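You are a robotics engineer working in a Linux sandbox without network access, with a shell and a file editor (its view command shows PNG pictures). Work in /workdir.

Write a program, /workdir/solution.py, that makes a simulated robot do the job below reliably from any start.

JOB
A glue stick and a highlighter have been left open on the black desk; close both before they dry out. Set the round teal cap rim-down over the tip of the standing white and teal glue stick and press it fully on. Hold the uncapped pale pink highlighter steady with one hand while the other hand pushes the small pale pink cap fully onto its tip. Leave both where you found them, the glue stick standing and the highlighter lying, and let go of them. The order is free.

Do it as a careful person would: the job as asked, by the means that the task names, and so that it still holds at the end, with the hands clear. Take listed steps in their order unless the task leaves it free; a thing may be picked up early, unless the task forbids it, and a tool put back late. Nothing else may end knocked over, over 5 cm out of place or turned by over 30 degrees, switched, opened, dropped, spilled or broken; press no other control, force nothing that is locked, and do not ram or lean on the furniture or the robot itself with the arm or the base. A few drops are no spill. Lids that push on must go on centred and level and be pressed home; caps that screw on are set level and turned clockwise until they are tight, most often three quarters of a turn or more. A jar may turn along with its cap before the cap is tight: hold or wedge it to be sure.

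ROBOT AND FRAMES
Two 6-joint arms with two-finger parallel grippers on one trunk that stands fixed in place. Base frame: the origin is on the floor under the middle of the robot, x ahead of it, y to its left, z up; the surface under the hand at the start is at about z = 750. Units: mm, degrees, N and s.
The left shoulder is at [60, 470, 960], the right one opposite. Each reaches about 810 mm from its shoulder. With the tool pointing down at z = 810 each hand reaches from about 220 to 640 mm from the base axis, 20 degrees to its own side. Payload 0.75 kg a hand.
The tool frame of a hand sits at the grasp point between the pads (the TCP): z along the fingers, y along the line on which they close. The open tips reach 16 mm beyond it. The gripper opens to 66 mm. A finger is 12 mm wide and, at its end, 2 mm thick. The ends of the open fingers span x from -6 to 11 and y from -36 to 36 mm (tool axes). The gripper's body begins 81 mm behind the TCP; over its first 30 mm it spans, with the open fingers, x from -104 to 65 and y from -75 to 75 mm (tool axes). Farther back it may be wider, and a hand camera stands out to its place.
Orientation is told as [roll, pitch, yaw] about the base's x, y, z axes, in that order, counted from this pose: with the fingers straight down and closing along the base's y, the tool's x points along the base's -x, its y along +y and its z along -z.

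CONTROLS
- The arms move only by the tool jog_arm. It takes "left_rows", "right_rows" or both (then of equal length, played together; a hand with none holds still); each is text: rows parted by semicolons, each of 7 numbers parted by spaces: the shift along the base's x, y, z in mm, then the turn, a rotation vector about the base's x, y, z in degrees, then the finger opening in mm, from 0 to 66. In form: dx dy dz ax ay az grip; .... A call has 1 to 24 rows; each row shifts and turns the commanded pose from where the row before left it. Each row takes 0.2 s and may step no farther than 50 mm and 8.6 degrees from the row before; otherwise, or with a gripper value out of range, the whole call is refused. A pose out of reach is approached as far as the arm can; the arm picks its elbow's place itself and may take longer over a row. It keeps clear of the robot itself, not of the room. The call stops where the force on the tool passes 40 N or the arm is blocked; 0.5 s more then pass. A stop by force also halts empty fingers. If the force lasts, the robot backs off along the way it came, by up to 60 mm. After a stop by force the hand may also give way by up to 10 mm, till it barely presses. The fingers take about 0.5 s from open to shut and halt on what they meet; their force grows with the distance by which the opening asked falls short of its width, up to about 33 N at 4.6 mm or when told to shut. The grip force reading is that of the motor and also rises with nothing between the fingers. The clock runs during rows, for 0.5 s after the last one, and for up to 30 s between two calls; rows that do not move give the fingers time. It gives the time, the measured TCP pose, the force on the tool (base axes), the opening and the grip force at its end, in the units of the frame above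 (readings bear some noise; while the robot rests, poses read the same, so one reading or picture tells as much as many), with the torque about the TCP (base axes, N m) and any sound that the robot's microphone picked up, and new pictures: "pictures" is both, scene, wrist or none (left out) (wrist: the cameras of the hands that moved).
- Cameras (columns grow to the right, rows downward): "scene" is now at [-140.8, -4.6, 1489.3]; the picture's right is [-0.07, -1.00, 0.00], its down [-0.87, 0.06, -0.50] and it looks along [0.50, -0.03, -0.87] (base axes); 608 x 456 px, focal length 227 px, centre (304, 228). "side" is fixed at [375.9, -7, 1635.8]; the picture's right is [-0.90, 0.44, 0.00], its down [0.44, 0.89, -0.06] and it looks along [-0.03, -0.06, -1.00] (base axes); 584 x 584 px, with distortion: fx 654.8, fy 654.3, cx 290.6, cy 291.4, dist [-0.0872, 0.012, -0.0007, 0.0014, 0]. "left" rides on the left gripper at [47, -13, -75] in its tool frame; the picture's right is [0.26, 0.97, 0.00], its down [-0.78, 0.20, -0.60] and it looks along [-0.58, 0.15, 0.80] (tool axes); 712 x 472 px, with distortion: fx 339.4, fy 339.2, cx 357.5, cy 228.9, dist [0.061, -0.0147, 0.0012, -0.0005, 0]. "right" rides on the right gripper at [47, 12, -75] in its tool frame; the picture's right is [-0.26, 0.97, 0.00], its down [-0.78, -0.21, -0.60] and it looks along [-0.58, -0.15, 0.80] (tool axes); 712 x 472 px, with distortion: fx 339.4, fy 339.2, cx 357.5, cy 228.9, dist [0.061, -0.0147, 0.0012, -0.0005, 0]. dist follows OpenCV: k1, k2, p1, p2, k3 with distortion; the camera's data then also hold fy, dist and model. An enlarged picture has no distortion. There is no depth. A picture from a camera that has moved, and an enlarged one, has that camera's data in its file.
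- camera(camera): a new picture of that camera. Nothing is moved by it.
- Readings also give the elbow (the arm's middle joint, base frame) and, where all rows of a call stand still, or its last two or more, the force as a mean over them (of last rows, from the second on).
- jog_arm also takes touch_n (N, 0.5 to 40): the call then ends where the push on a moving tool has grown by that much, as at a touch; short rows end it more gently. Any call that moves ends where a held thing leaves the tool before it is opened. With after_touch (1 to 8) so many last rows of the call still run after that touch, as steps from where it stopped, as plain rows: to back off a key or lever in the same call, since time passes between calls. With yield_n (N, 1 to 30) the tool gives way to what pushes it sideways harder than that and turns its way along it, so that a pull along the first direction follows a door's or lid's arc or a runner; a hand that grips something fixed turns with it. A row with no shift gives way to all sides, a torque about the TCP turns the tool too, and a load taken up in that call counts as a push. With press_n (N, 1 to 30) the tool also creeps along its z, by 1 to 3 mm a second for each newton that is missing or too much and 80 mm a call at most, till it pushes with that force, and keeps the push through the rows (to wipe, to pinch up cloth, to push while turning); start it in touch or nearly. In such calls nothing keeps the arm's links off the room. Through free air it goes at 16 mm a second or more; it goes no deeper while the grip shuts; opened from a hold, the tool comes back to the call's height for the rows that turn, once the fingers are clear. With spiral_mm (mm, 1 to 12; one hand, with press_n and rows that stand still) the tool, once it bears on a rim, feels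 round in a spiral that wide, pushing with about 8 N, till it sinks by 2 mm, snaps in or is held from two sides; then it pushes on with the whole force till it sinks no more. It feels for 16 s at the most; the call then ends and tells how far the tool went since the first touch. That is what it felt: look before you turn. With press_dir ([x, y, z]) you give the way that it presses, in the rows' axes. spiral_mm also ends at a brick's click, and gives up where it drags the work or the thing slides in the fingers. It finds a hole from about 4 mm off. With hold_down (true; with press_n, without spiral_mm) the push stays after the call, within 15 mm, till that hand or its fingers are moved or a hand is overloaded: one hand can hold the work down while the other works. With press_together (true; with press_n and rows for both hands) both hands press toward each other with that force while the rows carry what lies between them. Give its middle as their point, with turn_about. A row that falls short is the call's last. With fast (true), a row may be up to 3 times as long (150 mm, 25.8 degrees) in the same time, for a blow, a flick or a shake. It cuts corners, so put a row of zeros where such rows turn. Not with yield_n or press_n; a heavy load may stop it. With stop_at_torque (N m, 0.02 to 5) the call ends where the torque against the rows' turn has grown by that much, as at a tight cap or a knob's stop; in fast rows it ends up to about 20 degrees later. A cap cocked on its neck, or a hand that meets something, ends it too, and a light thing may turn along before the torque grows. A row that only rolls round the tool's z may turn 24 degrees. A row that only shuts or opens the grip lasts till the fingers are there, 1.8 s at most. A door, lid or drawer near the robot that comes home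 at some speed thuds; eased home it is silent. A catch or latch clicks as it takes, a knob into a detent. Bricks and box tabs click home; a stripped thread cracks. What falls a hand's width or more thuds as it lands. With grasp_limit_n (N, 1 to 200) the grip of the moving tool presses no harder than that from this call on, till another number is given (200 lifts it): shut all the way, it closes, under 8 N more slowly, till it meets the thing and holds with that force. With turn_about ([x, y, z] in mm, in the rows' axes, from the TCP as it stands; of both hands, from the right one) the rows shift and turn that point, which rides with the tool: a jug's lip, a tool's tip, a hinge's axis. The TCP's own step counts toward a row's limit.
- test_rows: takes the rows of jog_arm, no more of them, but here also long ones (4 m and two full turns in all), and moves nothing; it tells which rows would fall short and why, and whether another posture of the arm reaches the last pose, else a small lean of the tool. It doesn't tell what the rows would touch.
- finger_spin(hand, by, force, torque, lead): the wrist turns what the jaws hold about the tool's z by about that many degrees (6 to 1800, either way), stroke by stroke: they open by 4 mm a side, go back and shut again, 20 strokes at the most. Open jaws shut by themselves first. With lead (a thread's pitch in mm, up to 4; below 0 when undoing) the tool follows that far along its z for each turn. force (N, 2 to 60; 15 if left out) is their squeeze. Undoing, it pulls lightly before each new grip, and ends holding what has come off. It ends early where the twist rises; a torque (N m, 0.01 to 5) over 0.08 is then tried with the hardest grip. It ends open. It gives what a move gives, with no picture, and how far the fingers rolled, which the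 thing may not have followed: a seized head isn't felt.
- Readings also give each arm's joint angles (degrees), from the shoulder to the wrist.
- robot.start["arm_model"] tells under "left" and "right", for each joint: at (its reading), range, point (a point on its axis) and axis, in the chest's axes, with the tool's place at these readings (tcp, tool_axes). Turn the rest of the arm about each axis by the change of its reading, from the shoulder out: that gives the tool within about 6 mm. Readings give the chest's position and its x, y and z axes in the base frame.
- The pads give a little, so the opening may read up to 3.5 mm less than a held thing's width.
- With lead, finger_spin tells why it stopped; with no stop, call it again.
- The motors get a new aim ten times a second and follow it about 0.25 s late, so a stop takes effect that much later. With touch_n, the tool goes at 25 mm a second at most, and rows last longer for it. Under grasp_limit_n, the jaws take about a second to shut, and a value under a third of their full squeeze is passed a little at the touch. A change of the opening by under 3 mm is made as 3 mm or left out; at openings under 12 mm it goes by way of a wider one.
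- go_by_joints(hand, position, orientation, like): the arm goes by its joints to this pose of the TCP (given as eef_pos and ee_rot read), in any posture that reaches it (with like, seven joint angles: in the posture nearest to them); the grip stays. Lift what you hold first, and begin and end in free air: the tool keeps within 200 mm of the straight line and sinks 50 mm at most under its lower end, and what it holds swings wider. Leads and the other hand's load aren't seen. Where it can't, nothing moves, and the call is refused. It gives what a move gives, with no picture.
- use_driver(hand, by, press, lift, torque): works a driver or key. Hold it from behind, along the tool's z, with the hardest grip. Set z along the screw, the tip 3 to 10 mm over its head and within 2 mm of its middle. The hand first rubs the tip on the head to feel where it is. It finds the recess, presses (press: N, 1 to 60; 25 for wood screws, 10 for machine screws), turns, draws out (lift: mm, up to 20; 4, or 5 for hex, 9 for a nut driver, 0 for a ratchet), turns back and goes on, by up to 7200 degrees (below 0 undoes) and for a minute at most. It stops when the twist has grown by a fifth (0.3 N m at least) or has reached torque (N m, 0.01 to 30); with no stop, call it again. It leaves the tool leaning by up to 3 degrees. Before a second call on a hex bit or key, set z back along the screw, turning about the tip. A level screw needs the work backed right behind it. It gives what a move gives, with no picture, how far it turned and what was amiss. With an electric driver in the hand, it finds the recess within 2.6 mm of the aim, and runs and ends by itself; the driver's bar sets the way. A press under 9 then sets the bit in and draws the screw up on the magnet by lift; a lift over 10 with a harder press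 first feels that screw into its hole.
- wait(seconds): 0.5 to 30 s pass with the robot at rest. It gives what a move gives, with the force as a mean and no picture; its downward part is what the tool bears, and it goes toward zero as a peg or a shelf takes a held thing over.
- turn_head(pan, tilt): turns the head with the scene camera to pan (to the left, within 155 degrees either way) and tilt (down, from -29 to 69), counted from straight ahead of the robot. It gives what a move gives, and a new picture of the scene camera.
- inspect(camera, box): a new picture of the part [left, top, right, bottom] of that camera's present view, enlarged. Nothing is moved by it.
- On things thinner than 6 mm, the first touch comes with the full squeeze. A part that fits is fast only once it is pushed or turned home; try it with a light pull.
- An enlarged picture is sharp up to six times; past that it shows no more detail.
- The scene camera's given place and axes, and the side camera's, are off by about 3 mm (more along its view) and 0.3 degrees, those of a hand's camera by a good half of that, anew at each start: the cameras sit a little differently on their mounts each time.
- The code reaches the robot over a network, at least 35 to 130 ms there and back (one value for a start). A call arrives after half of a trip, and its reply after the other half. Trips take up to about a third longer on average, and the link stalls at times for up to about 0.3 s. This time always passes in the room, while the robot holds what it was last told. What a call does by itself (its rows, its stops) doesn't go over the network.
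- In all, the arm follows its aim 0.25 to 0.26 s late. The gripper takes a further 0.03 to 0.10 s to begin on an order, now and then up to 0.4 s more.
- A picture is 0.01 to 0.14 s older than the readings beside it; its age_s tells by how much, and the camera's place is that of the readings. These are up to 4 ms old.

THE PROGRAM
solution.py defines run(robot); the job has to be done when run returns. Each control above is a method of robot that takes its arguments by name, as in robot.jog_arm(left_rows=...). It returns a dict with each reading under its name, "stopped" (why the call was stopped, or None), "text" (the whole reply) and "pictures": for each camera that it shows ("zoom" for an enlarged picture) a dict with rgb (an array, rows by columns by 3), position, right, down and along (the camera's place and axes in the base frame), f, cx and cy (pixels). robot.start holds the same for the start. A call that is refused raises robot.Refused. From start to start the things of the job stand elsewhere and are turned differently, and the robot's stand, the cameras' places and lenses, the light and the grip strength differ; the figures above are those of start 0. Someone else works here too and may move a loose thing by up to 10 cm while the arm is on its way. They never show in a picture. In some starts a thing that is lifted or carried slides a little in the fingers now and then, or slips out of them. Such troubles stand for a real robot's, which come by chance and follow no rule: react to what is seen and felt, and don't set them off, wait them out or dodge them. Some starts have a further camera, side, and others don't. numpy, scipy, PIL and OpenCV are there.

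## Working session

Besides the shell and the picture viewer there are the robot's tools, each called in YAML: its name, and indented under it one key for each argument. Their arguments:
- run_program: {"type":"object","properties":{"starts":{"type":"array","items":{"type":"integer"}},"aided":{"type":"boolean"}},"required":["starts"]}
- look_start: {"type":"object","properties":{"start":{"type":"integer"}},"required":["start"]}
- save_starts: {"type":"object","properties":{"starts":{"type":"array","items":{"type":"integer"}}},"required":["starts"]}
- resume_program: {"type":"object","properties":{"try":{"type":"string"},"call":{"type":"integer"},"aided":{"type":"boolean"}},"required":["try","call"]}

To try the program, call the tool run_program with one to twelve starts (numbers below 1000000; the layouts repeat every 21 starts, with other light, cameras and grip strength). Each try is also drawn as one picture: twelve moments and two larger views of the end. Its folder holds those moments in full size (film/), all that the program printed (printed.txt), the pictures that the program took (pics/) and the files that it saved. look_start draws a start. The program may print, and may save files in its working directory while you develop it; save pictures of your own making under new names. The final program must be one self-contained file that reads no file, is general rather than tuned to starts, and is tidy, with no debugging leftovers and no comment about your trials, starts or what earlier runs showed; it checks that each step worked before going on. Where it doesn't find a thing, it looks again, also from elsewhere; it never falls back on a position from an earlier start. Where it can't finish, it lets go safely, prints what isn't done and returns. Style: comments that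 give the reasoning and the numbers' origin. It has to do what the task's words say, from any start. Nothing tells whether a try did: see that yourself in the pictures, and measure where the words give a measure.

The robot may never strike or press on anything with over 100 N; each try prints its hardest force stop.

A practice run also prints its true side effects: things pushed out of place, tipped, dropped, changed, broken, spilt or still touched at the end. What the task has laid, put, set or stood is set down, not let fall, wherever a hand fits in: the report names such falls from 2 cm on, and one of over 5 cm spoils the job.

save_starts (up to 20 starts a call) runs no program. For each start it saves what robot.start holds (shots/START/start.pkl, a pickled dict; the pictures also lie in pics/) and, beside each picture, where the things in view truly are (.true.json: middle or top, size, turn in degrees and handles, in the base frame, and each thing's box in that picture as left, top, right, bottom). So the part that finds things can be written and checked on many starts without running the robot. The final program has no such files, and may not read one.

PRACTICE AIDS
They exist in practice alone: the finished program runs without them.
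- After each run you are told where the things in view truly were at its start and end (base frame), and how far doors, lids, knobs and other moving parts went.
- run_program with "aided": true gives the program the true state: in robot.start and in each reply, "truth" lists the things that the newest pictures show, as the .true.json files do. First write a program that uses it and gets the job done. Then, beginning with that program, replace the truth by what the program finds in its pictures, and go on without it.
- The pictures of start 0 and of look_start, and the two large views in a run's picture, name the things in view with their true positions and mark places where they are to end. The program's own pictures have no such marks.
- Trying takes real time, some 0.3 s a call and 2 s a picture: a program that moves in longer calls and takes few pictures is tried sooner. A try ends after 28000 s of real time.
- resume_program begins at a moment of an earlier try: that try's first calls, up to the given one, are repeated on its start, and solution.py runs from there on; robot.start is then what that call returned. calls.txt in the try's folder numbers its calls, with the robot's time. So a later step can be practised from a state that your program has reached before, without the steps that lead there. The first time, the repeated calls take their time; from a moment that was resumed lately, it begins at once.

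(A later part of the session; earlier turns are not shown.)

```bash
cd /workdir && cat src/65_mate.py src/70_job.py
```

```text
# ---------------------------------------------------------------- putting a cap on

class Mating:
    """A hand that has a cap near its base. Heights are those of the cap's rim over its seat."""

    def __init__(self, world, arm, base, seat):
        self.world, self.arm, self.cap, self.base, self.seat = world, arm, arm.load, base, seat
        self.tip, self.axis = base.shape.z1 - base.seat, base.T[:3, 2]

    @property
    def rim(self):
        return apply(inv(self.base.T), self.cap.T[:3, 3]) - self.seat[:3, 3]

    def aim(self, height, back=0.0, aside=(0, 0, 0)):
        return over(self.base.T, nudge(self.seat, aside), self.cap.place, height, back)

    def look(self, *more_cameras):
        """Looks where the rim is from its seat. A touch may have moved the base a little."""
        cap, base = self.cap, self.base
        top = apply(base.T @ self.seat, box((-9, 9), (-9, 9), (-25, self.tip)))
        near = np.vstack([apply(cap.T, cap.shape.bounds), top])
        self.world.loosen(base, [0.2, 0.2, 0.1, 0.15, 0.15, 0.1])
        if base not in self.world.look(self.arm.hand, [cap, base], near):
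            self.world.sight(self.arm, base)
        for camera in more_cameras:
            self.world.look(camera, [cap, base], near)
        return self.rim

    def cocked(self):
        """Whether the cap has caught and levers its base or itself over. The stick topples at 17 degrees."""
        if self.rim[2] > self.tip + 2:      # they do not touch
            self.axis = self.base.T[:3, 2]
            return False
        return angle(self.axis, self.base.T[:3, 2]) > 4 or angle(self.axis, self.cap.T[:3, 2]) > 7

    def descend(self, aside):
        """Lowers the cap 4 mm at a time for as long as it goes freely."""
        arm, base = self.arm, self.base
        sag, axis, heights = arm.sag, base.T[:3, 2], [np.inf, np.inf, np.inf, self.rim[2]]
        # Friction alone may hold the arm for two steps; but if the base leans, the cap has caught.
        while heights[-1] > 3 and heights[-4] - heights[-1] > 2 and not (arm.heard_snap or self.cocked()):
            arm.go(self.aim(max(heights[-1] - 4, 0), aside=aside), tries=1)
            heights.append(self.look()[2])
            if angle(axis, base.T[:3, 2]) > 1.5 + max(heights[-2] - heights[-1], 0) / 2:
                break
        arm.sag = sag      # what held the hand back meanwhile was no sag

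    def feel_on(self):
        """Lowers the cap in small steps to its seat. Where it catches, it is lifted and aimed anew."""
        arm, base = self.arm, self.base
        for height, back in ((25, 75), (18, 25)):      # from aside the cap does not yet hide the tip
            self.world.loosen(self.cap, SLIP / 5)
            arm.go(self.aim(self.tip + height, back), 3, 15)
            self.world.sight(arm, base, back > 50)
        height, arm.heard_snap = self.tip + 5, False
        for peck in range(25):
            # The fit is some 0.7 mm wide. If the cap keeps catching, the pictures are off by more
            # than that: try round about, in a widening spiral.
            aside = rot(UP * 137 * peck) @ [0.35 * np.sqrt(max(0, peck - 5)), 0, 0]
            for _ in range(4):
                arm.go(self.aim(height + 4, aside=aside), 0.7, 8, tries=2)
                at = self.look(*[base.holder.hand] if base.holder else [])
                if self.cocked() or np.linalg.norm((at - aside)[:2]) < 1:
                    break
            self.descend(aside)
            height = self.rim[2]
            if height <= 6 or arm.heard_snap:      # the snap begins to resist up to 5 mm over the seat
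                return True
            if self.cocked():      # to follow the base now would push it over: draw the cap right off
                arm.follow(line(arm.T, nudge(arm.T, (self.tip + 14 - height) * self.axis), 6))
                self.world.loosen(base, [2, 2, 1, 4, 4, 1])
                self.world.loosen(self.cap, SLIP / 2)
                self.look()
                height = self.tip + 5
            else:
                arm.follow([nudge(arm.T, 5 * base.T[:3, 2])])
        return False

    def push(self, T, newtons):
        """Pushes for a second, and eases off to 3 N in the same call: a snap between two calls goes unheard."""
        self.arm.follow([T] * 6, np.outer([newtons] * 5 + [3], -self.base.T[:3, 2]))

    def press(self):
        """Presses ever harder till the cap snaps. From about 18 N on it slides in a weak grip."""
        for newtons in (5, 9, 13, 17, 21):
            if not self.arm.heard_snap:
                if self.look()[2] < -6:
                    raise Trouble(f"the {self.cap.name} is beside its seat")
                self.push(self.aim(0), newtons)
        self.arm.follow([nudge(self.arm.T, -3 * UP)])      # no strain sideways, and the base stays on the desk

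    def press_top(self):
        """With the cap let go, presses on its top with shut fingertips, aiming anew for each press."""
        arm, base, R = self.arm, self.base, self.arm.T[:3, :3]
        tip = min(fingers(0)[0] * [1, 0, 1] @ R.T, key=lambda corner: corner[2])

        def aim(height):
            return pose(apply(base.T, UP * (base.shape.z1 + height)) - tip, R)

        self.world.sight(arm, base)
        arm.grip(0)
        for newtons in (5, 11, 17):      # these read some 8 N higher, and such caps take 25 N at the most
            if not arm.heard_snap:
                for height in (18, 10, 6):
                    arm.go(aim(height), 1, 10)
                    self.world.look(arm.hand, [base])
                self.push(aim(0), newtons)
        arm.go(aim(25), mm=10, tries=2)
        arm.grip(self.cap.opening)


# ---------------------------------------------------------------- the job

# Degrees between the fingers and a thing's axis. Under 25 the arms fall short of a standing cap;
# over 60 the hand's camera sees too little of what is under the cap.
CAP_LEANS = (25, 33, 41, 50, 60)
PEN_LEANS = (90, 82, 98)
TRIES = 12


class Job(Hands):
    def __init__(self, robot):
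        super().__init__(robot)
        self.closed = set()

    def need(self, *things):
        for thing in things:
            if thing.place is None:
                raise Trouble(f"the {thing.name} is nowhere to be seen")

    def cap_on(self, arm, base, seats=None):
        """Brings the cap in this hand over its base, feels it on and presses it home."""
        cap = arm.load
        others = self.others(cap, base, arm=arm)
        seat, = self.bring(arm, lambda: [best_mate(arm, cap, cap.place, base, base.T, others, seats)],
                           f"bring the {cap.name} to the {base.name}")
        mating = Mating(self, arm, base, seat)
        if not mating.feel_on():
            arm.failed_at.append(arm.q)
            if cap.fallen:      # the likeliest reason: this is its closed end
                cap.place = cap.turned_over(cap.place)
                cap.taken = *map(cap.turned_over, cap.taken[:2]), cap.taken[2]
            raise Trouble(f"the {cap.name} does not go onto the {base.name}")
        mating.press()
        self.closed.add(base)
        base.shape = CLOSED_STICK if base is self.stick else CLOSED_PEN
        self.let_go(arm)
        cap.place = None
        try:
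            if not arm.heard_snap:      # it takes more force than the grip holds, or it went home unheard
                mating.press_top()
        finally:
            if not arm.heard_snap:
                print(f"Perhaps not done: the {cap.name} was pressed onto the {base.name}, but no snap was heard.")

    def take(self, thing, grips):
        """Plans the best of these (onward cost, arm, grasp), or returns None, having first made that easier."""
        grips, others = best_few(grips, 8), self.others(thing)
        grips = [(more - grips[0][0], arm, G) for more, arm, G in grips]
        plans = [(more + cost, arm, thing, *way) for more, arm, G in grips
                 for cost, *way in [best_pick(arm, thing, thing.T, G, others)]]
        if not (plans and self.ease(thing, min(plan[0] for plan in plans), grips)):
            return cheapest(plans, f"take the {thing.name}")

    def close_glue(self):
        cap, stick = self.teal_cap, self.stick
        self.need(cap, stick)
        if stick.T[2, 2] < 0.9:
            raise Trouble("the glue stick has to stand first")
        grasps, others = [grasp(cap.holds[0], lean) for lean in CAP_LEANS], self.others(cap, stick)
        pick = self.take(cap, [(best_mate(arm, cap, inv(G), stick, stick.T, others)[0], arm, G)
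                               for arm in self.arms.values() for G in grasps])
        if pick:
            self.pick(*pick)
            self.cap_on(cap.holder, stick)

    def stand_plans(self, holder, capper, pen_place, cap_place):
        """Ways to hold the highlighter upright on the desk, with the cap coming at it from the side."""
        pen, cap = self.pen, self.pink_cap
        others, bulk = self.others(pen, cap, arm=holder), Bulk(12, pen.shape, pen_place)
        facing = heading(inv(pen_place)[:3, 2])      # the fingers' direction in the highlighter's frame
        stands = []
        for (extra, spot), turn in itertools.product(self.bare_spots(), (0, -20, 20)):
            T = resting(pen.shape, 0, heading(spot - holder.shoulder) + turn - facing, spot)
            goal = T @ inv(pen_place)
            cost, q = rate(holder, nudge(goal, 40 * UP), goal, bulk, others)
            # At the stand the hand is not guided by sight, so it wants the full room.
            stands.append((cost + extra + (max(0, SAFE + 15 - bulk.room(goal, others)) / 10) ** 2, q, T))
        across = [spin for spin in spins(cap.shape)
                  if abs(np.cos(np.radians(heading((spin @ inv(cap_place))[:3, 2]) - facing))) < 0.7]
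        others, hand = self.others(pen, cap), Bulk(12).skin(inv(pen_place))
        return [(cost + best_mate(capper, cap, cap_place, pen, T, np.vstack([others, apply(T, hand)]), across)[0],
                 q, T, across) for cost, q, T in best_few(stands, 25)]

    def close_highlighter(self):
        cap, pen = self.pink_cap, self.pen
        self.need(cap, pen)
        # The highlighter, taken from above, is the harder to reach: its place settles which hand does what.
        grasps, others = [grasp(pen.holds[0], lean) for lean in PEN_LEANS], self.others(pen, cap)
        holder, = cheapest([(best_pick(arm, pen, self.home[pen], G, others)[0], arm)
                            for arm in self.arms.values() for G in grasps], "take the highlighter")
        capper, = set(self.arms.values()) - {holder}
        picks = [best_pick(holder, pen, pen.T, G, others) for G in grasps]
        if self.ease(pen, min(pick[0] for pick in picks), [(0, holder, grasps[0])]):
            return
        way = cheapest(picks, "take the highlighter")
        grasps = [grasp(cap.holds[0], lean) for lean in CAP_LEANS]
        pick = self.take(cap, [(plan[0], capper, G) for G in grasps
                               for plan in best_few(self.stand_plans(holder, capper, inv(way[0]), inv(G)), 1)])
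        if not pick:
            return
        self.pick(*pick)
        self.stand_by(capper)
        self.pick(holder, pen, *way)
        T, across = self.bring(holder, lambda: self.stand_plans(holder, capper, pen.place, cap.place),
                               "stand the highlighter up")
        self.look("scene", [pen])
        self.lower(holder, T)
        self.cap_on(capper, pen, across)
        self.park(capper)
        self.put_back(holder)

    def astray(self, thing):
        """Whether a thing has fallen, or is not well within 5 cm and 30 degrees of where it was found."""
        if thing.place is None or thing not in self.home:
            return False
        home = self.home[thing]
        return (thing.dropped or np.linalg.norm(apply(thing.T - home, thing.shape.middle)) > 32
                or angle(thing.T[:3, 2], home[:3, 2]) > 20)

    def loose(self):
        """The things that ought to be on the desk."""
        return [thing for thing in self.things if not thing.holder and thing not in map(self.caps.get, self.closed)]

    def recover(self):
        """Lets go safely: the hands put back what they hold, the highlighter first, and stand aside."""
        for attempt in range(4):
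            try:
                for arm in self.arms.values():
                    if not arm.load and arm.opening == 0:
                        arm.grip(45)
                    if not arm.load:
                        self.park(arm)
                    elif self.pen.holder not in (None, arm):
                        (self.stand_by if attempt < 2 else self.park)(arm)
                for arm in sorted(self.arms.values(), key=lambda arm: arm.load is not self.pen):
                    if arm.load:      # what has fallen may lie where this is to go
                        self.survey([thing for thing in self.loose() if thing.place is None])
                        self.put_back(arm)
                        self.park(arm)
                return True
            except Trouble as trouble:
                print(f"While letting go: {trouble}.")
        for arm in self.arms.values():      # the last resort: straight down, as it hangs
            with contextlib.suppress(Trouble):
                if arm.load:
                    T = arm.load.T
                    self.lower(arm, nudge(T, UP * (DESK - apply(T, arm.load.shape.bounds)[:, 2].min())))
                    self.let_go(arm)
        return not any(arm.load for arm in self.arms.values())

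    def faults(self):
        """What is still to do, each with the step that does it."""
        stick, pen = self.stick, self.pen
        checks = [(self.astray(stick), "the glue stick does not stand in its place", lambda: self.bring_home(stick)),
                  (stick not in self.closed, "the glue stick is not closed", self.close_glue),
                  (pen not in self.closed, "the highlighter is not closed", self.close_highlighter),
                  (self.astray(pen), "the highlighter does not lie in its place", lambda: self.bring_home(pen))]
        checks += [(thing.place is None, f"the closed {thing.name} is not to be seen", lambda: None)
                   for thing in self.closed]
        return {fault: step for holds, fault, step in checks if holds}

    def look_round(self):
        """Surveys the desk with the hands aside, and from other places too while something is missing."""
        things, self.overview = self.loose(), None
        for place in PARKING:
            for arm in self.arms.values():
                self.park(arm, place)
            self.survey(things)
            things = [thing for thing in things if thing.place is None]
            if not things:
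                break
        for arm in self.arms.values():
            self.park(arm)

    def work(self):
        """Looks at the desk, does the first step that is open, and looks again."""
        tried = []
        for _ in range(4 * TRIES):
            try:
                self.look_round()
                # A step that keeps failing gives way to the next, which may clear its path.
                fault = min(self.faults(), key=lambda fault: tried.count(fault) // 4, default=None)
                if fault is None or tried.count(fault) >= TRIES:
                    break
                tried.append(fault)
                self.faults()[fault]()
            except Trouble as trouble:
                print(f"Beginning anew: {trouble}.")
                if not self.recover():
                    break
        for fault in self.faults():
            print(f"Not done: {fault}.")


def run(robot):
    Job(robot).work()
```

```bash
cd /workdir && cat src/40_world.py src/50_plan.py
```

```text
# ---------------------------------------------------------------- where hands and things truly are

DESK = 750.0
PLATE = box((-100, 150), (-600, 600), (870, 890))      # the arms' own base plate, measured in pictures
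SLIP = np.array([4, 0.3, 4, 1, 3, 1])      # between the pads a thing can only slide, and turn about y


def carry(arm_to_point):
    """What a shift and turn at one point come to at another point of the same body."""
    A = np.eye(6)
    A[:3, 3:] = np.radians(np.cross(np.eye(3), arm_to_point)).T
    return A


def both(R):
    return np.kron(np.eye(2), R)


class Thing:
    """A shape with its pose in the room, or, while a hand has it, in that hand's frame.

    `holds` are where along its axis it may be gripped, and `seat` where a cap's rim comes to sit on it.
    """

    def __init__(self, name, shape, holds, seat=None):
        self.name, self.shape, self.holds, self.seat = name, shape, holds, seat
        self.opening = 2 * shape.radius + 20
        self.slot, self.place, self.holder, self.taken = None, None, None, None
        self.dropped = False      # it slipped out, and has not been set down since
        self.fallen = False       # a cap that has fallen over, whose two ends may be mistaken

    @property
    def T(self):
        return self.holder.T @ self.place if self.holder else self.place

    def turned_over(self, T):
        return T @ pose(2 * self.shape.middle, rot([180, 0, 0]))


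class World:
    """A Kalman filter on the arms' offsets, the head camera's error and the things' poses."""

    def __init__(self, robot):
        self.robot = robot
        self.arms = {hand: Arm(robot, hand) for hand in ("left", "right")}
        slots = [slice(k, k + 6) for k in range(0, 42, 6)]
        self.slot = dict(zip(("left", "right", "scene"), slots))
        # Caps are held well above their rims; the highlighter, for its cap, just behind its shoulder.
        self.stick = Thing("glue stick", STICK, [45], STICK_SHOULDER)
        self.pen = Thing("highlighter", PEN, [-20, -60, -100], 0)
        self.teal_cap, self.pink_cap = Thing("teal cap", TEAL_CAP, [22]), Thing("pink cap", PINK_CAP, [24])
        self.things = [self.stick, self.pen, self.teal_cap, self.pink_cap]
        for thing, slot in zip(self.things, slots[3:]):
            thing.slot = slot
        self.P = np.diag(np.r_[OFFSET_SPREAD, OFFSET_SPREAD, 3, 3, 3, 0.3, 0.3, 0.3, np.ones(24)] ** 2)
        self.head_error, self.head_lens = np.zeros(6), robot.start["pictures"]["scene"]
        self.seen_at = {hand: arm.q for hand, arm in self.arms.items()}
        self.caps, self.view = {self.stick: self.teal_cap, self.pen: self.pink_cap}, None

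    def put(self, thing, T, spread):
        """Starts anew on a thing's pose in the room."""
        thing.place, thing.holder = T, None
        self.P[thing.slot], self.P[:, thing.slot] = 0, 0
        self.loosen(thing, spread)

    def loosen(self, thing, spread):
        self.P[thing.slot, thing.slot] += np.diag(np.square(spread, dtype=float))

    def doubt_arm(self, arm):
        slot = self.slot[arm.hand]
        self.P[slot, slot] += np.diag(OFFSET_SPREAD ** 2)

    def change_frame(self, thing, holder):
        """Hands a thing over from the room to a hand, or back (holder None)."""
        arm, T = holder or thing.holder, thing.T
        self.drift(arm)
        F = np.eye(42)
        F[thing.slot] = self.thing_rows(thing)
        if holder:
            F[thing.slot] = both(arm.T[:3, :3].T) @ (F[thing.slot] - self.camera_rows(arm.hand, T[:3, 3]))
        self.P = F @ self.P @ F.T
        thing.place, thing.holder = inv(arm.T) @ T if holder else T, holder
        arm.load = thing if holder else None

    def drift(self, arm):
        """Posture and slack change the offsets a little with every move."""
        moved = abs(arm.q - self.seen_at[arm.hand])
        spread = OFFSET_SPREAD * min(moved.max() / 120, 0.8) + np.minimum(0.3 * moved, 0.08) + 0.02
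        slot = self.slot[arm.hand]
        self.P[slot, slot] += np.diag(spread ** 2)
        self.seen_at[arm.hand] = arm.q

    def camera(self, name):
        if name == "scene":
            return nudge(camera_pose(self.head_lens), self.head_error[:3], self.head_error[3:])
        return self.arms[name].T @ self.arms[name].mount

    def camera_rows(self, name, point):
        """How the filter's errors move a point that rides with a camera."""
        rows = np.zeros((6, 42))
        if name == "scene":
            T, J = self.camera(name), np.eye(6)
        else:
            T, J = self.arms[name].forward(self.arms[name].q + self.arms[name].offset)
        rows[:, self.slot[name]] = carry(point - T[:3, 3]) @ J
        return rows

    def thing_rows(self, thing):
        """How the filter's errors move a thing."""
        rows = self.camera_rows(thing.holder.hand, thing.T[:3, 3]) if thing.holder else np.zeros((6, 42))
        rows[:, thing.slot] = both(thing.holder.T[:3, :3]) if thing.holder else np.eye(6)
        return rows

    def update(self, H, miss, noise, gate):
        """Takes in a measurement, unless it lies more than `gate` standard deviations off."""
        S = H @ self.P @ H.T + noise
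        if miss @ np.linalg.solve(S, miss) > gate ** 2:
            return False
        gain = self.P @ H.T @ np.linalg.inv(S)
        self.P -= gain @ S @ gain.T
        self.P = (self.P + self.P.T) / 2
        x = gain @ miss
        self.head_error += x[self.slot["scene"]]
        for hand, arm in self.arms.items():
            arm.offset = arm.offset + x[self.slot[hand]]
        for thing in self.things:
            if thing.place is not None:
                thing.place = nudge(thing.place, *x[thing.slot].reshape(2, 3))
        return True

    def doubt(self, name, thing):
        """How uncertain a thing's middle and its turn are as seen from a camera: mm, degrees."""
        middle = apply(thing.T, thing.shape.middle)
        H = carry(middle - thing.T[:3, 3]) @ self.thing_rows(thing) - self.camera_rows(name, middle)
        S = H @ self.P @ H.T
        across = np.eye(3) - np.outer(thing.T[:3, 2], thing.T[:3, 2]) * thing.shape.is_round
        return np.sqrt([np.linalg.eigvalsh(M)[-1] for M in (S[:3, :3], across @ S[3:, 3:] @ across)])

    def picture(self, name, points, margin):
        """An enlarged picture of these points of the room, with a margin in mm."""
        lens = self.head_lens if name == "scene" else self.arms[name].lens
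        size = np.array(lens["rgb"].shape[1::-1])
        p = apply(inv(self.camera(name)), points)
        depth = np.maximum(p[:, 2:], 30)
        u = np.clip(p[:, :2] / depth, -1.3, 1.3)
        u *= 1 + lens.get("dist", [0])[0] * (u ** 2).sum(1, keepdims=True)
        u, room = u * lens["f"] + [lens["cx"], lens["cy"]], margin / depth * lens["f"]
        low, high = np.clip((u - room).min(0), 0, size), np.clip((u + room).max(0), 0, size)
        half = size * np.clip(((high - low) / size).max(), 1 / 6, 1) / 2     # sharp up to six times
        middle = np.clip((low + high) / 2, half, size - half)
        corners = [int(v) for v in np.r_[middle - half, middle + half]]
        return View(self.robot.inspect(camera=name, box=corners)["pictures"]["zoom"])

    def solids(self, name, thing):
        """What may hide a thing from a camera: the hands, the other things, the base plate."""
        to_camera = inv(self.camera(name))
        bodies = [apply(arm.T, finger) for arm in self.arms.values() for finger in fingers(arm.gap + 1)]
        bodies += [apply(arm.T, piece) for arm in self.arms.values() if arm.hand != name for piece in HAND]
        bodies += [apply(other.T, corners) for other in self.things if other is not thing and other.place is not None
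                   for _, corners in other.shape.parts]
        return [ConvexHull(apply(to_camera, corners)).equations for corners in bodies + [PLATE]]

    def fit(self, name, view, thing):
        """Looks for a thing in a picture, about where it is expected. Returns the fit, and what `take_in` needs."""
        camera = self.camera(name)
        guess = inv(camera) @ thing.T
        H = both(camera[:3, :3].T) @ (self.thing_rows(thing) - self.camera_rows(name, thing.T[:3, 3]))
        return locate(view, thing.shape, guess, H @ self.P @ H.T, self.solids(name, thing)), guess, H

    def fit_at(self, name, view, thing, place):
        """The fit that comes of expecting a thing at another place."""
        was, thing.place = thing.place, place
        fit = self.fit(name, view, thing)[0]
        thing.place = was
        return fit

    def take_in(self, fit, guess, H):
        miss = np.r_[between(guess, fit.C)]
        # Beyond the fit's own scatter: 0.4 % of the distance from the shapes' sizes, and a part
        # of the miss, since the filter takes turns to be small.
        extra = np.repeat([0.1, 0.3] + 0.04 * np.linalg.norm(miss.reshape(2, 3), axis=1), 3)
        noise = fit.cov + np.diag(extra ** 2)
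        noise[:3, :3] += np.outer(fit.C[:3, 3], fit.C[:3, 3]) * 0.004 ** 2
        return self.update(H, miss + fit.rest, noise, gate=6)

    def measure(self, name, view, thing, least):
        """Takes in where a picture shows a thing, if at least this share of its outline is found."""
        fit, *rest = self.fit(name, view, thing)
        if fit.share >= max(least, 0.7 if thing.holder else 0) and self.take_in(fit, *rest):
            return True
        if not thing.holder:
            return False
        # It may have slid in the fingers, a little or a lot. But their shade, too, spoils an outline:
        # another place has to fit clearly better.
        before, bar = self.P.copy(), max(0.6, fit.share + 0.15 if fit.share < 0.7 else 0)
        for spread in (SLIP, SLIP * [1, 1, 1, 1, 5, 1]):
            self.loosen(thing, spread)
            slid = self.fit(name, view, thing)
            if slid[0].share >= bar and self.take_in(*slid):
                return True
        self.P = before
        return fit.share >= least and self.take_in(fit, *rest)

    def look(self, name, things, points=None, least=0.45):
        """One picture of some things (or of given points on them); returns those that were found."""
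        latest = max((arm.reply for arm in self.arms.values()), key=lambda reply: reply["clock"])
        for arm in self.arms.values():
            arm.read(latest)
            self.drift(arm)
        if points is None:
            points = np.vstack([apply(thing.T, thing.shape.bounds) for thing in things])
        self.view = self.picture(name, points, 5 + 2.5 * max(self.doubt(name, thing)[0] for thing in things))
        return [thing for thing in things if self.measure(name, self.view, thing, least)]


# ---------------------------------------------------------------- choosing grasps and ways

SAFE = 35.0      # mm of room before a hand has seen its work: 5 degrees on the joints come to that
PLATE_EDGE = box([PLATE[-1, 0] + 10], range(-400, 401, 25), [PLATE[-1, 2]])
NO_PLAN = np.inf, None


def skin(shape, T):
    """Points, some 6 mm apart, on the sides of a thing at pose T."""
    a = np.arange(16) * np.pi / 8
    ring = np.c_[np.cos(a), np.sin(a), 0 * a]
    ring *= shape.radius / (1 if shape.is_round else abs(ring).max(1, keepdims=True))
    return apply(T, np.vstack([ring + UP * z for z in np.linspace(shape.z0, shape.z1, int(shape.z1 - shape.z0) // 6)]))


def backed(T, mm):
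    return nudge(T, -mm * T[:3, 2])


class Bulk:
    """The convex pieces of a hand with its fingers so far apart, and of what it holds."""

    def __init__(self, gap, shape=None, *places):
        pieces = HAND + fingers(gap) + [apply(place, shape.bounds) for place in places]
        self.corners, self.pieces = np.vstack(pieces), pieces
        self.planes = [ConvexHull(piece).equations for piece in pieces]

    def room(self, T, others, working=True):
        """The least distance to these points, the plate and the desk, which fingers at work may touch."""
        x, _, z = apply(T, self.corners[:8 * len(HAND)] if working else self.corners).T
        least = np.minimum(z - DESK, np.maximum(x - PLATE[-1, 0], z - PLATE[-1, 2])).min()
        p = apply(inv(T), np.vstack([others, PLATE_EDGE]))
        return min((p @ e[:, :3].T + e[:, 3]).max(1).min(initial=least) for e in self.planes)

    def skin(self, T):
        """Points, some 20 mm apart, on the lines between each piece's corners."""
        points = np.vstack([np.linspace(piece[:, None], piece, 9).reshape(-1, 3) for piece in self.pieces])
        return apply(T, points[np.unique(points // 20, axis=0, return_index=True)[1]])


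def strain(arm, q):
    """How ill a posture suits fine work. Friction swamps a stretched arm; a straight wrist whirls."""
    if arm.leeway(q) < 0:
        return np.inf
    stretched, straight = max(0, 65 - q[ELBOW]) / 10, max(0, 25 - abs(q[WRIST_BEND])) / 8
    cramped = max(0, 5 - arm.leeway(q)) / 2
    failures = sum(abs(q - posture).max() < 25 for posture in arm.failed_at)
    return stretched ** 2 + straight ** 2 + cramped ** 2 + (q[3] / 70) ** 2 + (q[5] / 150) ** 2 + 2 * failures


def rate(arm, first, last, bulk, others):
    """The cost of working straight from one pose to another, and the posture to begin in."""
    room = min(bulk.room(T, others) for T in line(first, last, 20))
    best = NO_PLAN
    for q in arm.postures(last) if room > 3 else []:
        begin, miss = arm.solve(first, q)
        cost = strain(arm, q) + strain(arm, begin) / 3 + abs(q - begin).max() / 40 + (max(0, 30 - room) / 8) ** 2
        if miss < 0.5 and cost < best[0]:
            best = cost, begin
    return best


def cheapest(plans, what):
    """Of (cost, ...) tuples the one that costs least, without its cost."""
    best = min(plans, key=lambda plan: plan[0], default=NO_PLAN)
    if best[0] == np.inf:
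        raise Trouble(f"there is no safe way to {what}")
    return best[1:]


def best_few(plans, count=None):
    return sorted((plan for plan in plans if plan[0] < np.inf), key=lambda plan: plan[0])[:count]


def spins(shape, step=15):
    """The turns about its axis after which a thing looks the same."""
    return [pose(axes=rot(UP * k)) for k in range(0, 360, step if shape.is_round else 90)]


def resting(shape, tilt, toward, spot=(0, 0, 0)):
    """A thing on the desk with its middle over a spot, its axis tilted from upright toward a heading."""
    R = rot(UP * toward) @ rot([0, tilt, 0])
    return pose(spot - R @ shape.middle * [1, 1, 0] + UP * (DESK - (shape.bounds @ R[2]).min()), R)


def spun(shape, targets):
    return [(cost, T @ spin) for cost, T in targets for spin in spins(shape)]


def nearby(shape, T):
    """(cost, pose) for a thing at T, or up to 20 mm and 10 degrees from it."""
    shifts = [shift for shift in box(*[range(-20, 21, 10)] * 2, (0,)) if np.linalg.norm(shift) <= 20]
    return [(np.linalg.norm(shift) / 3 + abs(turn) / 3, nudge(T, shift, turn * UP, apply(T, shape.middle)))
            for shift in shifts for turn in (0, -10, 10)]


def grasp(hold, lean):
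    """The tool's pose in a thing's frame, gripping it at z = `hold` and `lean` degrees off its axis.

    With a lean over 0 the camera is on the side of the rim or the tail, where it sees the cap go on.
    """
    R = leaning(0, lean)
    return pose(UP * hold - R @ [3, 0, 5], R)      # the pads' middle, 11 mm from the tips


def best_pick(arm, thing, T, grasp, others):
    """The best turn of a grasp about a thing at T: cost, grasp, first posture, how far back that is."""
    bulk, best = Bulk(thing.opening), (np.inf, None, None, None)
    step = 15 if abs(T[2, 2]) > 0.5 else 10      # round a lying thing the desk leaves little to choose from
    for G in (spin @ grasp for spin in spins(thing.shape, step)):
        steep = -(T @ G)[2, 2]
        short = DESK + 2 - apply(T @ G, np.vstack(fingers(thing.opening)))[:, 2].min()
        if steep > 0.55 and short < 8 * steep:      # the fingers may stay a little short, to clear the desk
            G = backed(G, max(short, 0) / steep)
            far = next((mm for mm in (100, 130, 160) if bulk.room(backed(T @ G, mm), others) > SAFE), 190)
            cost, q = rate(arm, backed(T @ G, far), T @ G, bulk, others)
            if cost < best[0]:
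                best = cost, G, q, far
    return best


def over(base, seat, place, height, back=0.0):
    """The tool's pose that has a cap's rim so high over its seat, and so far back from it."""
    T = base @ nudge(seat, UP * height) @ inv(place)
    return nudge(T, -back * unit(T[:3, 2] * [1, 1, 0]))


def best_mate(arm, cap, place, base, T, others, seats=None):
    """Of the ways to bring a cap onto a base at pose T the best: cost, first posture, seat."""
    bulk, tip = Bulk(cap.opening, cap.shape, place), base.shape.z1 - base.seat
    seats = [nudge(spin, UP * base.seat) for spin in seats or spins(cap.shape)]
    return min(((*rate(arm, over(T, seat, place, tip + 25, 75), over(T, seat, place, 0), bulk, others), seat)
                for seat in seats), key=lambda option: option[0])


def best_set_down(arm, thing, place, targets, others, most=np.inf):
    """Of these (cost, pose) targets the best to set a thing down at: cost, first posture, pose."""
    bulk, G, best = Bulk(thing.opening, thing.shape, place), inv(place), (np.inf, None, None)
    for extra, T in best_few(targets):
        goal = T @ G
        # Askew, one finger would meet the desk first; and no hand reaches up from under it.
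        if extra < min(best[0], most) and abs(goal[2, 1]) < 0.3 and goal[2, 2] < 0.2:
            cost, q = rate(arm, nudge(goal, 40 * UP), goal, bulk, others)
            if cost + extra < best[0]:
                best = cost + extra, q, T
    return best
```

```bash
cd /workdir && cat src/55_desk.py src/60_moves.py
```

```text
# ---------------------------------------------------------------- finding the things on the desk

AREA = box((190, 700), (-330, 260), (DESK,))      # the part of the desk that either hand can reach


def grid(mm):
    low, high = AREA.min(0), AREA.max(0)
    return box(np.arange(low[0], high[0], mm), np.arange(low[1], high[1], mm), (0,))


class Desk(World):
    """Searches the desk, and remembers where each thing was found."""

    def __init__(self, robot):
        super().__init__(robot)
        self.home, self.overview = {}, None

    def overlaps(self, thing):
        """Whether a thing, as it was found, would lie inside another: then it is a piece of that one."""
        for other in self.things:
            if other is not thing and other.place is not None:
                x, y, z = apply(inv(other.T) @ thing.T, thing.shape.middle)
                if np.hypot(x, y) < other.shape.radius and other.shape.z0 - 10 < z < other.shape.z1 + 10:
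                    return True
        return False

    def find(self, camera, view, thing, spots, fallen=False):
        """Searches a wide picture for a thing, and checks what looks like it in an enlarged one."""
        shape = thing.shape
        if shape is CLOSED_PEN:      # its ends look alike: it points much as it did
            poses = [resting(shape, 90, heading(self.home[thing][:3, 2]) + k) for k in range(-90, 90, 5)]
        elif fallen or shape is PEN:
            poses = [resting(shape, 90, k) for k in range(0, 360, 15 if fallen else 5)]
        else:
            poses = [resting(shape, 0, k) for k in range(0, 1 if shape.is_round else 90, 15)]
        # Bits of pink paper can show over four fifths of a lying pink cap's outline.
        least = 0.88 if fallen and shape is PINK_CAP else 0.7
        for T in search(view, shape, poses, spots, self.solids(camera, thing)):
            self.put(thing, T, [4, 4, 0.3, 0.1, 0.1, 10])
            if shape is PEN:      # all of it but its thin tip fits either way round
                close = self.picture(camera, apply(T, shape.bounds), 30)
                thing.place = max(T, thing.turned_over(T), key=lambda T: self.fit_at(camera, close, thing, T).share)
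            if self.look(camera, [thing], least=least) and not self.overlaps(thing):
                if not (thing.taken or fallen):
                    self.home[thing] = thing.T
                return True
        thing.place = None
        return False

    def survey(self, things):
        """Finds these things anew: with the head's camera, and what that misses with the hands'."""
        before = {thing: thing.place for thing in things}
        for thing in things:
            thing.place = None
        self.head_lens = self.robot.turn_head(pan=0, tilt=52)["pictures"]["scene"]
        view = self.picture("scene", AREA, 0)
        self.overview = self.overview or view      # taken with the hands aside
        for camera in ("scene", "left", "right"):
            if camera != "scene" and any(thing.place is None for thing in things):
                for thing in self.things:      # those that are found show how this hand truly stands
                    if thing.place is not None:
                        self.look(camera, [thing])
                view = self.picture(camera, AREA, 0)
            for thing in things:
                if thing.place is None and not self.find(camera, view, thing, grid(3)) and thing is not self.pen:
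                    self.find(camera, view, thing, grid(3), fallen=True)
        for cap in self.caps.values():
            if cap in things and cap.place is not None:
                self.tell_ends(cap, before[cap])

    def tell_ends(self, cap, before):
        """A cap's outline is the same either way round. If it is as it was left, so are its ends.

        Of a fallen cap, the teal one shows its bore. The pink one shows none: it has to be tried.
        """
        along = 0 if before is None else cap.T[:3, 2] @ before[:3, 2]
        wrong = along < -0.7
        cap.fallen |= abs(along) < 0.7 and bool(cap.taken or cap.T[2, 2] < 0.5)
        for camera in self.slot if cap.fallen and cap is self.teal_cap else ():
            facing = unit(self.camera(camera)[:3, 3] - cap.T[:3, 3]) @ cap.T[:3, 2]
            if abs(facing) > 0.25 and all(self.look(camera, [cap]) for _ in range(2)):
                C, z = inv(self.camera(camera)) @ cap.T, cap.shape.z1 * (facing > 0)
                if not hidden(apply(C, [UP * z]), self.solids(camera, cap)).any():
                    wrong = shows_hole(self.view, cap.shape, C, z) == (facing > 0)
                    break
        if wrong:
            cap.place = cap.turned_over(cap.place)

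    def watch(self):
        """Checks that nothing was moved. A hand's camera could not tell that from its own error."""
        for thing in self.things:
            if thing.place is not None and not thing.holder and not self.look("scene", [thing], least=0.6):
                was, P, spots = thing.T, self.P.copy(), grid(3)
                near = np.linalg.norm((spots - apply(was, thing.shape.middle))[:, :2], axis=1) < 120
                found = self.find("scene", self.picture("scene", AREA, 0), thing, spots[near])
                if found and np.linalg.norm(apply(thing.T - was, thing.shape.middle)) > 10:
                    raise Trouble(f"the {thing.name} has been moved")
                thing.place, self.P = was, P      # an arm hides it

    def bare_spots(self):
        """Places with the desk in sight for 60 mm all round, and what each costs.

        In shadow the floor looks like the desk, so they keep near the line of the things' own places.
        """
        spots, view = grid(35), self.overview
        homes = np.array([apply(T, thing.shape.middle) * [1, 1, 0] for thing, T in self.home.items()])
        across = np.cross(UP, np.linalg.svd(homes - homes.mean(0))[2][0])
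        aside = abs((spots - homes.mean(0)) @ across)
        near = (aside < 75) & (np.linalg.norm(spots[:, None] - homes, axis=2).min(1) < 140)
        to_camera = inv(view.T)
        around = apply(to_camera, spots[:, None] + box(*[range(-60, 61, 8)] * 2, (DESK,)))
        dark = sample(view.light < 1.5 * view.dark, view.pixels(around)).mean(1) > 0.8
        plate = hidden(apply(to_camera, spots + DESK * UP), [ConvexHull(apply(to_camera, PLATE)).equations])
        good = near & dark & ~plate
        return list(zip((aside[good] / 50) ** 2, spots[good]))


# ---------------------------------------------------------------- taking and setting down

# The first leaves the head's camera a free view of the desk; from the others the hands' see more of it.
PARKING = (300, 330, 1000), (400, 200, 980), (260, 150, 980)
HARD = 9.0      # the cost of an arm with its elbow at 35 degrees, or of a hand with 6 mm of room


class Hands(Desk):
    """The moves that the job is made of."""

    def others(self, *leave_out, arm=None):
        """Points on what a hand must keep clear of: the things, and the hand that is not `arm`."""
        points = [skin(thing.shape, thing.T) for thing in self.things
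                  if thing.place is not None and thing not in leave_out]
        points += [Bulk(other.gap).skin(other.T) for other in self.arms.values() if arm not in (None, other)]
        return np.vstack(points + [np.zeros((0, 3))])

    def travel(self, arm, q):
        """Goes to a posture by the joints, no higher than it takes to clear everything."""
        bulk, others = Bulk(arm.gap), self.others(arm.load, arm=arm)
        if arm.load:      # should it slide, it swings between the pads
            bulk = Bulk(arm.gap, arm.load.shape, *(pose(axes=rot([0, k, 0])) @ arm.load.place for k in (-20, 0, 20)))

        def raised(p):
            above = (arm.solve(nudge(arm.forward(p)[0], mm * UP), p) for mm in range(20, 260, 20))
            return [p] + [higher for higher, miss in above if miss < 0.5 and arm.leeway(higher) > 0]

        starts, ends = raised(arm.q + arm.offset), raised(q)
        for i, j in sorted(itertools.product(range(len(starts)), range(len(ends))), key=np.linalg.norm):
            way = arm.way(starts[i], ends[j], 20)
            if all(bulk.room(arm.forward(p)[0], others, working=False) > SAFE for p in way):
                break
        if i:
            arm.go(arm.forward(starts[i])[0], 15, 15, tries=2)
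        arm.swing_to(ends[j])

    def approach(self, arm, q):
        """Travels to where a piece of work begins, and sees that nothing was moved meanwhile."""
        self.travel(arm, q)
        self.watch()

    def bring(self, arm, plan, what):
        """Carries the load to the posture that `plan` gives, and returns the rest of that plan.

        If the load has turned in the fingers on the way, it plans again.
        """
        for _ in range(4):
            q, *rest = cheapest(plan(), what)
            axis = arm.load.place[:3, 2]
            self.approach(arm, q)
            self.loosen(arm.load, SLIP / 5)
            self.look(arm.hand, [arm.load])
            if angle(axis, arm.load.place[:3, 2]) < 6:
                break
        return rest

    def park(self, arm, place=PARKING[0]):
        """Takes a hand up and aside, with its camera turned toward the middle of the desk."""
        side = np.sign(arm.shoulder[1])
        T = pose(np.multiply(place, [1, side, 1]), leaning(-30 * side, 10))
        if np.linalg.norm(np.r_[between(arm.T, T)]) > 50:
            self.travel(arm, min(arm.postures(T), key=lambda q: strain(arm, q)))

    def stand_by(self, arm):
        """Holds a cap low over bare desk, far from the highlighter. If it slips, it is not lost."""
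        cap, work = arm.load, self.home[self.pen][:3, 3] * [1, 1, 0]
        targets = [(extra + max(0, 350 - np.linalg.norm(spot - work)) / 8,
                    resting(cap.shape, tilt, heading(spot - arm.shoulder), spot) @ spin)
                   for extra, spot in self.bare_spots() for tilt in (0, 60, 90) for spin in spins(cap.shape)]
        q, _ = cheapest([best_set_down(arm, cap, cap.place, targets, self.others(cap))], "stand by")
        self.travel(arm, q)
        arm.go(arm.forward(q)[0], 15, 15, tries=1)

    def sight(self, arm, thing, anew=False):
        """Finds a thing with a hand's camera. After a long way the arm may be farther off than thought."""
        for _ in range(2):
            if thing in self.look(arm.hand, [arm.load, thing] if arm.load else [thing]):
                return
            if anew:
                self.doubt_arm(arm)
        arm.failed_at.append(arm.q)
        raise Trouble(f"the {thing.name} is not where it was")

    def pick(self, arm, thing, G, q, far):
        """Comes in along the fingers' line, looking at every half of the way, and takes hold."""
        arm.grip(thing.opening)
        self.approach(arm, q)
        for back in np.geomspace(far, 28, 3 + (far > 130)):
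            arm.go(backed(thing.T @ G, back), 5 if back == far else 1.5)
            self.sight(arm, thing, back == far)
        for _ in range(2):
            arm.go(thing.T @ G, 1.2, 6, tries=3)
            self.look(arm.hand, [thing])
            if np.linalg.norm(between(arm.T, thing.T @ G)[0]) < 2.5:
                break
        arm.grip(0)
        if not -4.5 < arm.gap - 2 * thing.shape.radius < 1:      # the pads give by up to 3.5 mm
            raise Trouble(f"the {arm.hand} hand missed the {thing.name}")
        self.change_frame(thing, arm)
        thing.taken = thing.T, thing.place, arm.offset
        self.loosen(thing, [0.5, 2, 0.7, 2, 1, 2])      # closing fingers centre and square it
        self.look(arm.hand, [thing])

    def lower(self, arm, T):
        """Brings the load to pose T on the desk, whose height shows when the hand stops following."""
        goal = T @ inv(arm.load.place)
        arm.go(nudge(goal, 20 * UP), 2, 15)
        for height in range(15, -30, -5):
            before = arm.T[2, 3]
            arm.follow([nudge(goal, height * UP)])
            # Friction alone holds a hand up to 7 mm over its aim.
            if arm.T[2, 3] > max(goal[2, 3] + height + 8, before - 2):
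                break
        arm.follow([nudge(goal, (arm.T[2, 3] - goal[2, 3] - 3) * UP)])

    def let_go(self, arm):
        """Opens the fingers and draws them back the way they point."""
        thing = arm.load
        self.change_frame(thing, None)
        thing.dropped = False
        arm.grip(thing.opening)
        arm.go(backed(arm.T, 50), mm=10, tries=1)

    def set_down(self, arm, targets):
        """Sets the load down at the best of the (cost, pose) that `targets()` gives."""
        thing = arm.load
        T, = self.bring(arm, lambda: [best_set_down(arm, thing, thing.place, targets(), self.others(thing))],
                        f"set the {thing.name} down")
        there, place, offset = thing.taken
        if np.linalg.norm(np.r_[between(there @ inv(place), T @ inv(thing.place))]) < 60:
            arm.offset = offset      # the arm stands much as it did when it took the thing
        self.lower(arm, T)
        self.let_go(arm)

    def put_back(self, arm):
        """Sets the load down where it belongs, else where it was taken from, else on any bare spot.

        If it has swung too far for that, the hand goes where it would have gone: the desk then rights it.
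        """
        thing = arm.load
        T, place, _ = thing.taken
        goals = nearby(thing.shape, T)
        if thing in self.caps and thing in self.home:
            goals = spun(thing.shape, nearby(thing.shape, self.home[thing])) + [(cost + 20, T) for cost, T in goals]
        elif thing is not self.pen:      # a cap may as well stand elsewhere
            goals += spun(thing.shape, [(5 + cost, T) for cost, T in self.places(thing, [0])])
        anywhere = spun(thing.shape, [(50 + cost, T) for cost, T in self.places(thing, [90])])
        self.set_down(arm, lambda: goals + [(cost + 15, T @ inv(place) @ thing.place) for cost, T in goals] + anywhere)

    def places(self, thing, tilts):
        """(cost, pose) for a thing at rest on the bare desk, with any heading."""
        return [(cost, resting(thing.shape, tilt, k, spot)) for cost, spot in self.bare_spots() for tilt in tilts
                for k in (range(0, 360, 30) if tilt else [0] if thing.shape.is_round else [0, 30, 60])]

    def grips(self, thing):
        """Every (arm, grasp) by which a thing may be moved."""
        return [(arm, grasp(hold, sign * lean)) for arm in self.arms.values() for hold in thing.holds
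                for sign in (1, -1) for lean in range(30, 151, 15)]

    def best_move(self, thing, targets):
        """The best way to move a thing to one of these (cost, pose) targets: cost, and what `move` takes."""
        targets, others = spun(thing.shape, best_few(targets)), self.others(thing)
        best = (np.inf,)
        for cost, *way, arm in best_few([(*best_pick(arm, thing, thing.T, G, others), arm)
                                         for arm, G in self.grips(thing)], 30):
            cost += best_set_down(arm, thing, inv(way[0]), targets, others, best[0] - cost)[0]
            best = min(best, (cost, arm, thing, way, targets), key=lambda plan: plan[0])
        return best

    def move(self, arm, thing, way, targets):
        self.pick(arm, thing, *way)
        self.set_down(arm, lambda: targets)

    def ease(self, thing, cost, grips):
        """Moves a thing whose next step costs much to where one of these (cost, arm, grasp) takes it well."""
        if cost < HARD:
            return False
        if thing in self.caps.values() and thing.T[2, 2] < -0.5:
            targets = self.places(thing, [120])      # no wrist turns a cap over: lay it past its tipping point
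        else:
            others, places = self.others(thing), self.places(thing, [90])
            if thing is not self.pen:      # the others are handier standing
                places = self.places(thing, [0]) + [(extra + 3, T) for extra, T in places]
            targets = [(extra + min(more + best_pick(arm, thing, T, G, others)[0] for more, arm, G in grips), T)
                       for extra, T in best_few(places, 360)]
        better, *move = self.best_move(thing, targets)
        if better + 2 < cost:
            self.move(*move)
        return better + 2 < cost

    def bring_home(self, thing):
        """Moves a thing back to where it was found, in two goes if no one grasp serves both places."""
        home, others = self.home[thing], self.others(thing)
        plan = self.best_move(thing, nearby(thing.shape, home))
        grips = best_few([(best_pick(arm, thing, home, G, others)[0], arm, G) for arm, G in self.grips(thing)], 4)
        if not (grips and self.ease(thing, plan[0], grips)):
            self.move(*cheapest([plan], f"bring the {thing.name} back"))
```

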